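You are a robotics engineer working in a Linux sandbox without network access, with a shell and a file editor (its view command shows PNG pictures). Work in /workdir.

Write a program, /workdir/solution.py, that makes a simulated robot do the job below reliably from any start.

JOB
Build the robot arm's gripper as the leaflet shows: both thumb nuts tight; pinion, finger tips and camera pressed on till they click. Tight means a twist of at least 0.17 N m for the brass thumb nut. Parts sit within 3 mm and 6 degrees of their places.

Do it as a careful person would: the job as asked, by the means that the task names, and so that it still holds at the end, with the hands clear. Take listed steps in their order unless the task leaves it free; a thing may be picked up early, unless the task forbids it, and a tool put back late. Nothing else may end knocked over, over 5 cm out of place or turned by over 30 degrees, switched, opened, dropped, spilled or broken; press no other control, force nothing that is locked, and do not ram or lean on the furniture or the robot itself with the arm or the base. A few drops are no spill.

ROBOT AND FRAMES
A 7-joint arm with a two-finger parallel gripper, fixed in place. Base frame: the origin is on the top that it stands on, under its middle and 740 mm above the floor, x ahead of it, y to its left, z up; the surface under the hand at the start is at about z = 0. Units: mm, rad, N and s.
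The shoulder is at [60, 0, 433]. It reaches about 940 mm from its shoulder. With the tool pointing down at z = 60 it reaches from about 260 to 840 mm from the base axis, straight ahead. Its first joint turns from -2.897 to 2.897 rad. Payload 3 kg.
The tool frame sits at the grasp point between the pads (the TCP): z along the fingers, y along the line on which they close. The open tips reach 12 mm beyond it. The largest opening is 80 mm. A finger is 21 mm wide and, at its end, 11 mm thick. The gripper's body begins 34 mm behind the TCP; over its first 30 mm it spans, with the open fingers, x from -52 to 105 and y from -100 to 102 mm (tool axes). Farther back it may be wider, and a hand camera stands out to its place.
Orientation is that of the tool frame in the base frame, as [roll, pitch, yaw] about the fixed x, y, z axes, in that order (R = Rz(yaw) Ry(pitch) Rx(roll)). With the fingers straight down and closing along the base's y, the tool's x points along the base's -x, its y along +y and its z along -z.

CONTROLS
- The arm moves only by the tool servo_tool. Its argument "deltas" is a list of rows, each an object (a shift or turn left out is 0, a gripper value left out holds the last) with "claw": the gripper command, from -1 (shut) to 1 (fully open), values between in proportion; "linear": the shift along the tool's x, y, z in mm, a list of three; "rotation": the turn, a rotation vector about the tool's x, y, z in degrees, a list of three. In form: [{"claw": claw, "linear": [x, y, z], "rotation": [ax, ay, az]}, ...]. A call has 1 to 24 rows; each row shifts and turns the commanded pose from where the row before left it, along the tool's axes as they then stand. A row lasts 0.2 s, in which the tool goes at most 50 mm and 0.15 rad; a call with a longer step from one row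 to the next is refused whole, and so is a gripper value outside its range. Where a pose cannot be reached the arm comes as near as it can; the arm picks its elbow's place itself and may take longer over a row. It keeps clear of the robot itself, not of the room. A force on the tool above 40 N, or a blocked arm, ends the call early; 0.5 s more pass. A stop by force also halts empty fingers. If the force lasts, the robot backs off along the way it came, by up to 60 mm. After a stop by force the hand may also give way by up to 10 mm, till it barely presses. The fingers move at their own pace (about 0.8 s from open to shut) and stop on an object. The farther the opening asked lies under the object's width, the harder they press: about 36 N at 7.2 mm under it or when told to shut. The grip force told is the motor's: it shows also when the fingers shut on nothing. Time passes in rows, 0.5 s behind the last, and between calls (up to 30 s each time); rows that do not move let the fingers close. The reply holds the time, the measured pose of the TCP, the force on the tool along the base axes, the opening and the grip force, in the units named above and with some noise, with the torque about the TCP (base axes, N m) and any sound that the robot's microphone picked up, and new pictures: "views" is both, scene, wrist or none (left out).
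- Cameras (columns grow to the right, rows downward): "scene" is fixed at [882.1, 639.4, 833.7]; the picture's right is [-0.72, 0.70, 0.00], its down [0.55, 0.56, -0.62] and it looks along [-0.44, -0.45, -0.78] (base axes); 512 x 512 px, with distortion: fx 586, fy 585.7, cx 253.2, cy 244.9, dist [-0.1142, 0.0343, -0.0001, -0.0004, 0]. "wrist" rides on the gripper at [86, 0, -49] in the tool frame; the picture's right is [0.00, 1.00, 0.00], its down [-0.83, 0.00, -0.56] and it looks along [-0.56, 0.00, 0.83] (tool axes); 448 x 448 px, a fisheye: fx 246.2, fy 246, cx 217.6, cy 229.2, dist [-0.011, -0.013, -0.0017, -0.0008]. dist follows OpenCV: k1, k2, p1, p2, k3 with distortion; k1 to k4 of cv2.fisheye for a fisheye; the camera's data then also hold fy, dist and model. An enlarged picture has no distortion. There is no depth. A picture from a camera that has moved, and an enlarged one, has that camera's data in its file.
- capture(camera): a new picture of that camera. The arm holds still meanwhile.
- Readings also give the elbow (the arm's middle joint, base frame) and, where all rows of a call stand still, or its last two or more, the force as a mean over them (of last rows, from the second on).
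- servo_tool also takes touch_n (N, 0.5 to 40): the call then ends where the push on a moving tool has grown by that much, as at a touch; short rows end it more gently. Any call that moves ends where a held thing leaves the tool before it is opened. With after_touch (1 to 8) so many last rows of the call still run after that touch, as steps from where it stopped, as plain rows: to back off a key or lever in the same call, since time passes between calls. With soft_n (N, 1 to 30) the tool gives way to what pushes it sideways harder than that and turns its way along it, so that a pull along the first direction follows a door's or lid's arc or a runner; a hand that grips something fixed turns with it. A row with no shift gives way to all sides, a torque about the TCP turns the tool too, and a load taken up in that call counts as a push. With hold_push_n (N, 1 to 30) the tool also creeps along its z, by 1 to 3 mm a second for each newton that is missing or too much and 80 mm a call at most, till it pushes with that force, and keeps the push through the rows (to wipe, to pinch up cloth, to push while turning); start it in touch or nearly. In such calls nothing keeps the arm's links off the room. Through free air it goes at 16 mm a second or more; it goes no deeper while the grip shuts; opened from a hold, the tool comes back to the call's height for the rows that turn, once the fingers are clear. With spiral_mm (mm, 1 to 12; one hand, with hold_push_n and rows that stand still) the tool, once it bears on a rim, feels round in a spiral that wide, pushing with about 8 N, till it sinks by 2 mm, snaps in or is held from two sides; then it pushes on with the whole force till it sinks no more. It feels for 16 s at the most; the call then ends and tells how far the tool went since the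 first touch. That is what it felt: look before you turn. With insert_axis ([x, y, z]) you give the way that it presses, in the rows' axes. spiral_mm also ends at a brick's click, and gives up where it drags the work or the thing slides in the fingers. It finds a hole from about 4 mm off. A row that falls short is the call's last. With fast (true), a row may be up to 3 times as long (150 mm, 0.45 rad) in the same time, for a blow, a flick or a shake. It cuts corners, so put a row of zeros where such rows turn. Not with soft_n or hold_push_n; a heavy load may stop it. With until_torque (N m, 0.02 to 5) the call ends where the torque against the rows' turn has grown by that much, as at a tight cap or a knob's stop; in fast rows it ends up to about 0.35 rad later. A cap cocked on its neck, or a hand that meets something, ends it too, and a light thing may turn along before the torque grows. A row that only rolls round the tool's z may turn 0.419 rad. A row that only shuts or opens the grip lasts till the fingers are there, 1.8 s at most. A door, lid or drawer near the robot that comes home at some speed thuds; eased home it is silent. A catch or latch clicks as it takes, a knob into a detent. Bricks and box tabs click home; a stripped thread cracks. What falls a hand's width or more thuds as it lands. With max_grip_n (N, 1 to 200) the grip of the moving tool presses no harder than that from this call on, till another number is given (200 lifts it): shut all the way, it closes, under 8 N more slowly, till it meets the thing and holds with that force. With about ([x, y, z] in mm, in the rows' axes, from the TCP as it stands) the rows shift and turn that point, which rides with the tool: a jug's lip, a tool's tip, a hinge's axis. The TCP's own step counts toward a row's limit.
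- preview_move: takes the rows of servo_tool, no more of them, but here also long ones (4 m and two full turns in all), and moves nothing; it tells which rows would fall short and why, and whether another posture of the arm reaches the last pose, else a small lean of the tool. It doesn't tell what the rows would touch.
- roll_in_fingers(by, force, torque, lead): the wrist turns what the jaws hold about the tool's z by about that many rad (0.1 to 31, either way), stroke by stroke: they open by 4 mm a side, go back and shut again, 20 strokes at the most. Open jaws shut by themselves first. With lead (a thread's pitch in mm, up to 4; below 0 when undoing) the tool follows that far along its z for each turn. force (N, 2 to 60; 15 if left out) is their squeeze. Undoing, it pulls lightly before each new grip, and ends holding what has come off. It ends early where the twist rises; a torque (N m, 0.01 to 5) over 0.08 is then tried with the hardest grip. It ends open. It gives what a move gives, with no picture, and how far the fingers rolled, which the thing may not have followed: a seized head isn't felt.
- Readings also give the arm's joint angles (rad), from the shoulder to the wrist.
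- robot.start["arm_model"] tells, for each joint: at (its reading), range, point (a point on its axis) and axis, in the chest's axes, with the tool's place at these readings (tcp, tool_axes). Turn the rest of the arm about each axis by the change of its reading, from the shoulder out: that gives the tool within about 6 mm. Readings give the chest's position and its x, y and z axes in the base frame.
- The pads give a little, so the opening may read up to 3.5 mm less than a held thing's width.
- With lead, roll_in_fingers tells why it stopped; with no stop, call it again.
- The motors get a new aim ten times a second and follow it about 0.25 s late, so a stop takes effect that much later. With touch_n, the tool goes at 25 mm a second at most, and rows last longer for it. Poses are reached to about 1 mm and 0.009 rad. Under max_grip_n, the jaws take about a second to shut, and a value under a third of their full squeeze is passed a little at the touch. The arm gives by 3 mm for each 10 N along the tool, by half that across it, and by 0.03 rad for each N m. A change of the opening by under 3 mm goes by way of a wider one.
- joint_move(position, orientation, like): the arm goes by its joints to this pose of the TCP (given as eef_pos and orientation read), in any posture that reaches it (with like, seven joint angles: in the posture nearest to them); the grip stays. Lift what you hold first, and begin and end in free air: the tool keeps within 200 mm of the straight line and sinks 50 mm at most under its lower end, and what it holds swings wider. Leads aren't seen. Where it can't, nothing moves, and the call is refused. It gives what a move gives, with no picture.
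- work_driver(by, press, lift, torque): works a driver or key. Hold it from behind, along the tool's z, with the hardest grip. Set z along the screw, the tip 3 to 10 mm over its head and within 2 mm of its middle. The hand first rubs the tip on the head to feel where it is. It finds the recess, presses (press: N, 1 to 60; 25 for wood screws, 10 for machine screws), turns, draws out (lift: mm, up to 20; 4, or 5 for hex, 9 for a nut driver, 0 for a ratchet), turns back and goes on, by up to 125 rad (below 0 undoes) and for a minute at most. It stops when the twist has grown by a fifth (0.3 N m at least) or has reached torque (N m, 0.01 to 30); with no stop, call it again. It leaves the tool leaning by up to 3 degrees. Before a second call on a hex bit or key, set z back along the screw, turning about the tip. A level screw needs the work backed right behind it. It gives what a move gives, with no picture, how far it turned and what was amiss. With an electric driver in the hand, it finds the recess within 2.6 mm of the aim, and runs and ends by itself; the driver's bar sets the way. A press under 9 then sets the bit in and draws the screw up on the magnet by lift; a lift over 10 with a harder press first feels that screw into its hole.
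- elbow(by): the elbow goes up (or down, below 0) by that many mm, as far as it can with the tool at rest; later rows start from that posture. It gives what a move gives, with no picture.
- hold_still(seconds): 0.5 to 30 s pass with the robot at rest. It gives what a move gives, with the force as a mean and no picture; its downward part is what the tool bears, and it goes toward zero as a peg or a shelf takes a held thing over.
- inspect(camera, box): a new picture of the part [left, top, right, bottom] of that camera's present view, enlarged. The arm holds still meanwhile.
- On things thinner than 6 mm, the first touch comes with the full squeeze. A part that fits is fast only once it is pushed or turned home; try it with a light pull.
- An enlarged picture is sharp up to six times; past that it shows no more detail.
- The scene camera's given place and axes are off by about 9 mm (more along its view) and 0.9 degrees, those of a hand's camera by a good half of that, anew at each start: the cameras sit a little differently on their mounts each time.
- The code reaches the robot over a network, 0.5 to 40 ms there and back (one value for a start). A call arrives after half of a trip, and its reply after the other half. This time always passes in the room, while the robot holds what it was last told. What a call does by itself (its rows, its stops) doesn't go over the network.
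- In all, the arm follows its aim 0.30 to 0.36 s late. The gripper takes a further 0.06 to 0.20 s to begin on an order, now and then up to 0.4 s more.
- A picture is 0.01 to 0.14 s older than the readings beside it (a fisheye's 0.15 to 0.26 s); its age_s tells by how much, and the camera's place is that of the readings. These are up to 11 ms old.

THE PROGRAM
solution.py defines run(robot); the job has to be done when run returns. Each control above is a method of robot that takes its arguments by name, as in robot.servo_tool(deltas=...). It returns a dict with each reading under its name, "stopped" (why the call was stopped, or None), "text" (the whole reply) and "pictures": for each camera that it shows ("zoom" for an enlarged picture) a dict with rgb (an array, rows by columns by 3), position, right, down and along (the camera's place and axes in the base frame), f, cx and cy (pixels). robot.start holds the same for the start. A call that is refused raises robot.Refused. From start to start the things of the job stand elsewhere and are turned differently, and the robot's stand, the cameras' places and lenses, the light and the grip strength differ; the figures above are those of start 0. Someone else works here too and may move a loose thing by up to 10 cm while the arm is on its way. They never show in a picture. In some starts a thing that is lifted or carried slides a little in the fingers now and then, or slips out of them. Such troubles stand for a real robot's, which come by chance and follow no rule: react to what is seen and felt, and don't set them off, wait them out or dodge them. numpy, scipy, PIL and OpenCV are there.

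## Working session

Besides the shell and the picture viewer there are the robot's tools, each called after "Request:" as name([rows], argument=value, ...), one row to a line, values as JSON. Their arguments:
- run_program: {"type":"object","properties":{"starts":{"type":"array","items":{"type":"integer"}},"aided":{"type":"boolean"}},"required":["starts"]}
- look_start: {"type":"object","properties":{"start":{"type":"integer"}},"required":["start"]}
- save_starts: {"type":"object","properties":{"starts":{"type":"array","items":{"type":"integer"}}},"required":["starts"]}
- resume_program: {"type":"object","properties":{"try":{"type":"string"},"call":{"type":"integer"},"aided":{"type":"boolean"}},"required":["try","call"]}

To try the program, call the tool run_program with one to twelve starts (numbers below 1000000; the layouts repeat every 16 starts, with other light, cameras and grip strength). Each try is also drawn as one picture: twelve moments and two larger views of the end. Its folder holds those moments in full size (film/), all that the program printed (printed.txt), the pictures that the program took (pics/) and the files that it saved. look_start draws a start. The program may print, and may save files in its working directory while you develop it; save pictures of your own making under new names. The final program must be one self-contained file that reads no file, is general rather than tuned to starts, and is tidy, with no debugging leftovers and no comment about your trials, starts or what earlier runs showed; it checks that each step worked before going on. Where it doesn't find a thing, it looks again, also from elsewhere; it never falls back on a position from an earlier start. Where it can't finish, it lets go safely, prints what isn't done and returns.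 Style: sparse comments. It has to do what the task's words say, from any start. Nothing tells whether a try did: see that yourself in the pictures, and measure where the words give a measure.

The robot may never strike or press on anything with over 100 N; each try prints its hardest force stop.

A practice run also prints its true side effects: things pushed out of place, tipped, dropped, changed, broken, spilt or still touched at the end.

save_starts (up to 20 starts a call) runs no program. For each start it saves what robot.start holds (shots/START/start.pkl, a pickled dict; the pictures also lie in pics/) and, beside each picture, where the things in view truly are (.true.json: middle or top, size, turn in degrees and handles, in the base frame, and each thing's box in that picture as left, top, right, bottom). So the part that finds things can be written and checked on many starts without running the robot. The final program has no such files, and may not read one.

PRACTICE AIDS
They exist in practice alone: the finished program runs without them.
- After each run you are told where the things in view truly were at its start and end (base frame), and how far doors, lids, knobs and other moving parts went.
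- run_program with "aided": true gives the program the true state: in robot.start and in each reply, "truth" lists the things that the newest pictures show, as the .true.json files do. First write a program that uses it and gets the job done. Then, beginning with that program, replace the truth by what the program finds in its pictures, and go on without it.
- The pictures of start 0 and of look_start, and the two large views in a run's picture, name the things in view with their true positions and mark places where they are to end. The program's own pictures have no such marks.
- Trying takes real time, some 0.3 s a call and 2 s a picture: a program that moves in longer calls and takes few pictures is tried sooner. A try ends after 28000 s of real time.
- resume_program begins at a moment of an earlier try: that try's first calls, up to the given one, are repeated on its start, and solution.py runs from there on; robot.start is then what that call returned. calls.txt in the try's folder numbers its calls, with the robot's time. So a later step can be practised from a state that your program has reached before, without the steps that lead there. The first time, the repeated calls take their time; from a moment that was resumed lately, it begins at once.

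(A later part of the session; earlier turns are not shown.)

```bash
cd /workdir && cmp solution.py tmp/solution_080.py && echo same && wc solution.py && ls runs | tail -15 && grep -n -i -E "open\(|pickle|imwrite|truth|debug|\.save\(" solution.py | head
```

```text
same
  2072  12590 101458 solution.py
079_start566
079_start568
079_start573
080_start700
080_start701
080_start702
080_start703
080_start704
080_start705
080_start706
080_start707
080_start708
080_start709
080_start710
080_start711
```

View /workdir/runs/080_start707/film.png

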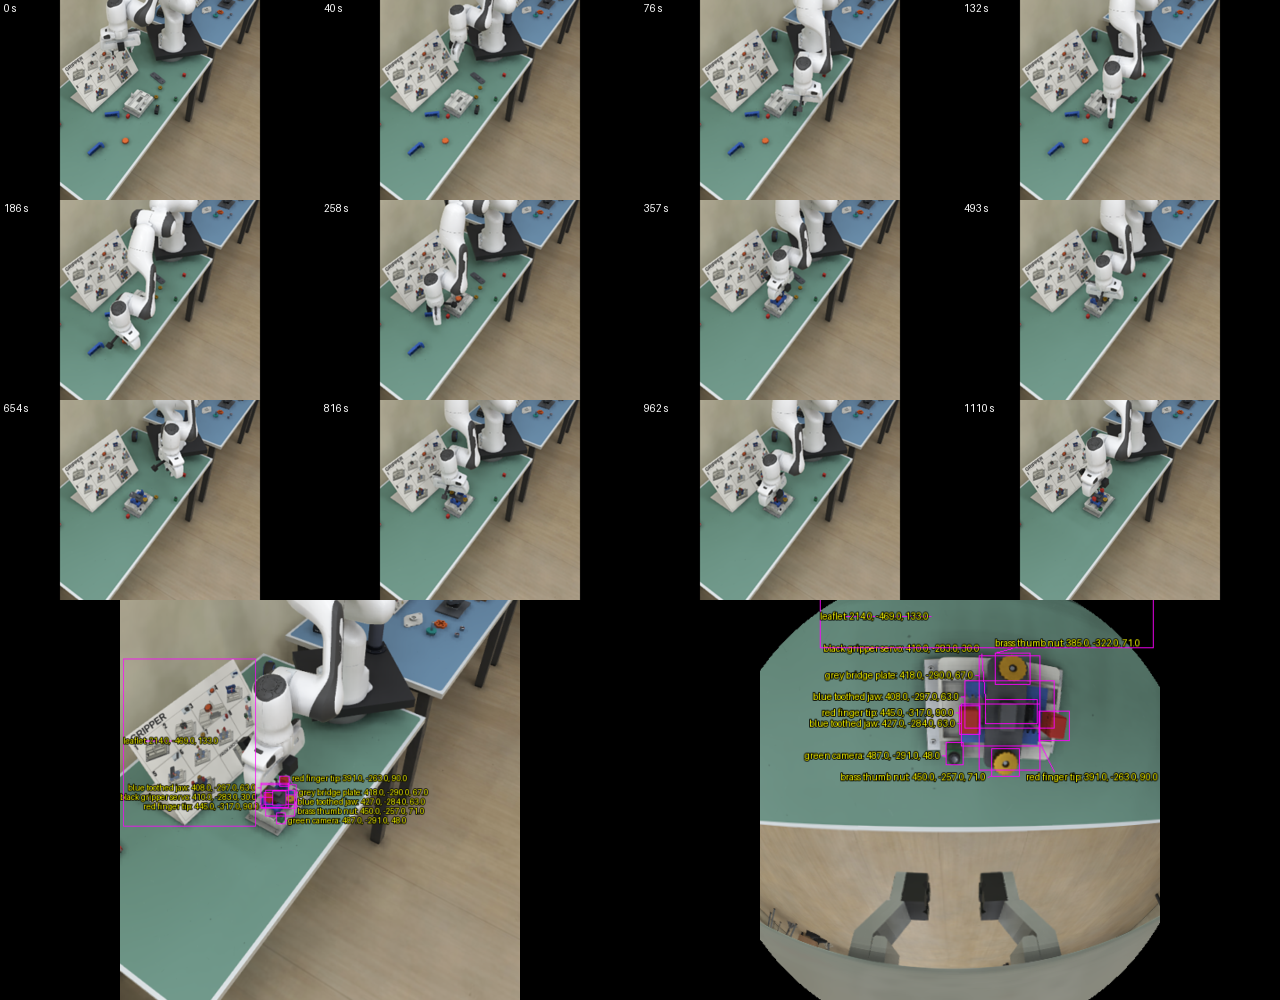

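```bash
cd /workdir && for d in runs/080_start7*; do echo "== $d"; cat $d/printed.txt | cut -c1-200 | tail -8; done; python3 -m py_compile solution.py && echo compiles; grep -n "^import\|^from" solution.py
```

```text
== runs/080_start700
The gripper is built.
== runs/080_start701
The gripper is built.
== runs/080_start702
The gripper is built.
== runs/080_start703
Bridge plate: the bridge is not where it was seen.
Bridge plate: it does not sit right in the fingers.
The gripper is built.
== runs/080_start704
The gripper is built.
== runs/080_start705
The gripper is built.
== runs/080_start706
Jaw 2: the jaw is not where it was seen.
The gripper is built.
== runs/080_start707
Servo: the servo slipped out of the fingers.
Pinion: the pinion slipped out of the fingers.
Finger tip 1: the tip slipped out of the fingers.
The gripper is built.
== runs/080_start708
The gripper is built.
== runs/080_start709
Bridge plate: the bridge is not where it was seen.
The gripper is built.
== runs/080_start710
Pinion: the pinion is not where it was seen.
The gripper is built.
== runs/080_start711
Jaw 2: it does not sit right in the fingers.
Jaw 2: the jaw slipped out of the fingers.
The gripper is built.
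compiles
1:import re
2:from contextlib import suppress
3:from functools import cached_property
4:from heapq import heappop, heappush
5:from itertools import chain, islice, product
7:import cv2
8:import numpy as np
9:from scipy import ndimage
10:from scipy.spatial import ConvexHull, cKDTree
11:from scipy.spatial.transform import Rotation
```

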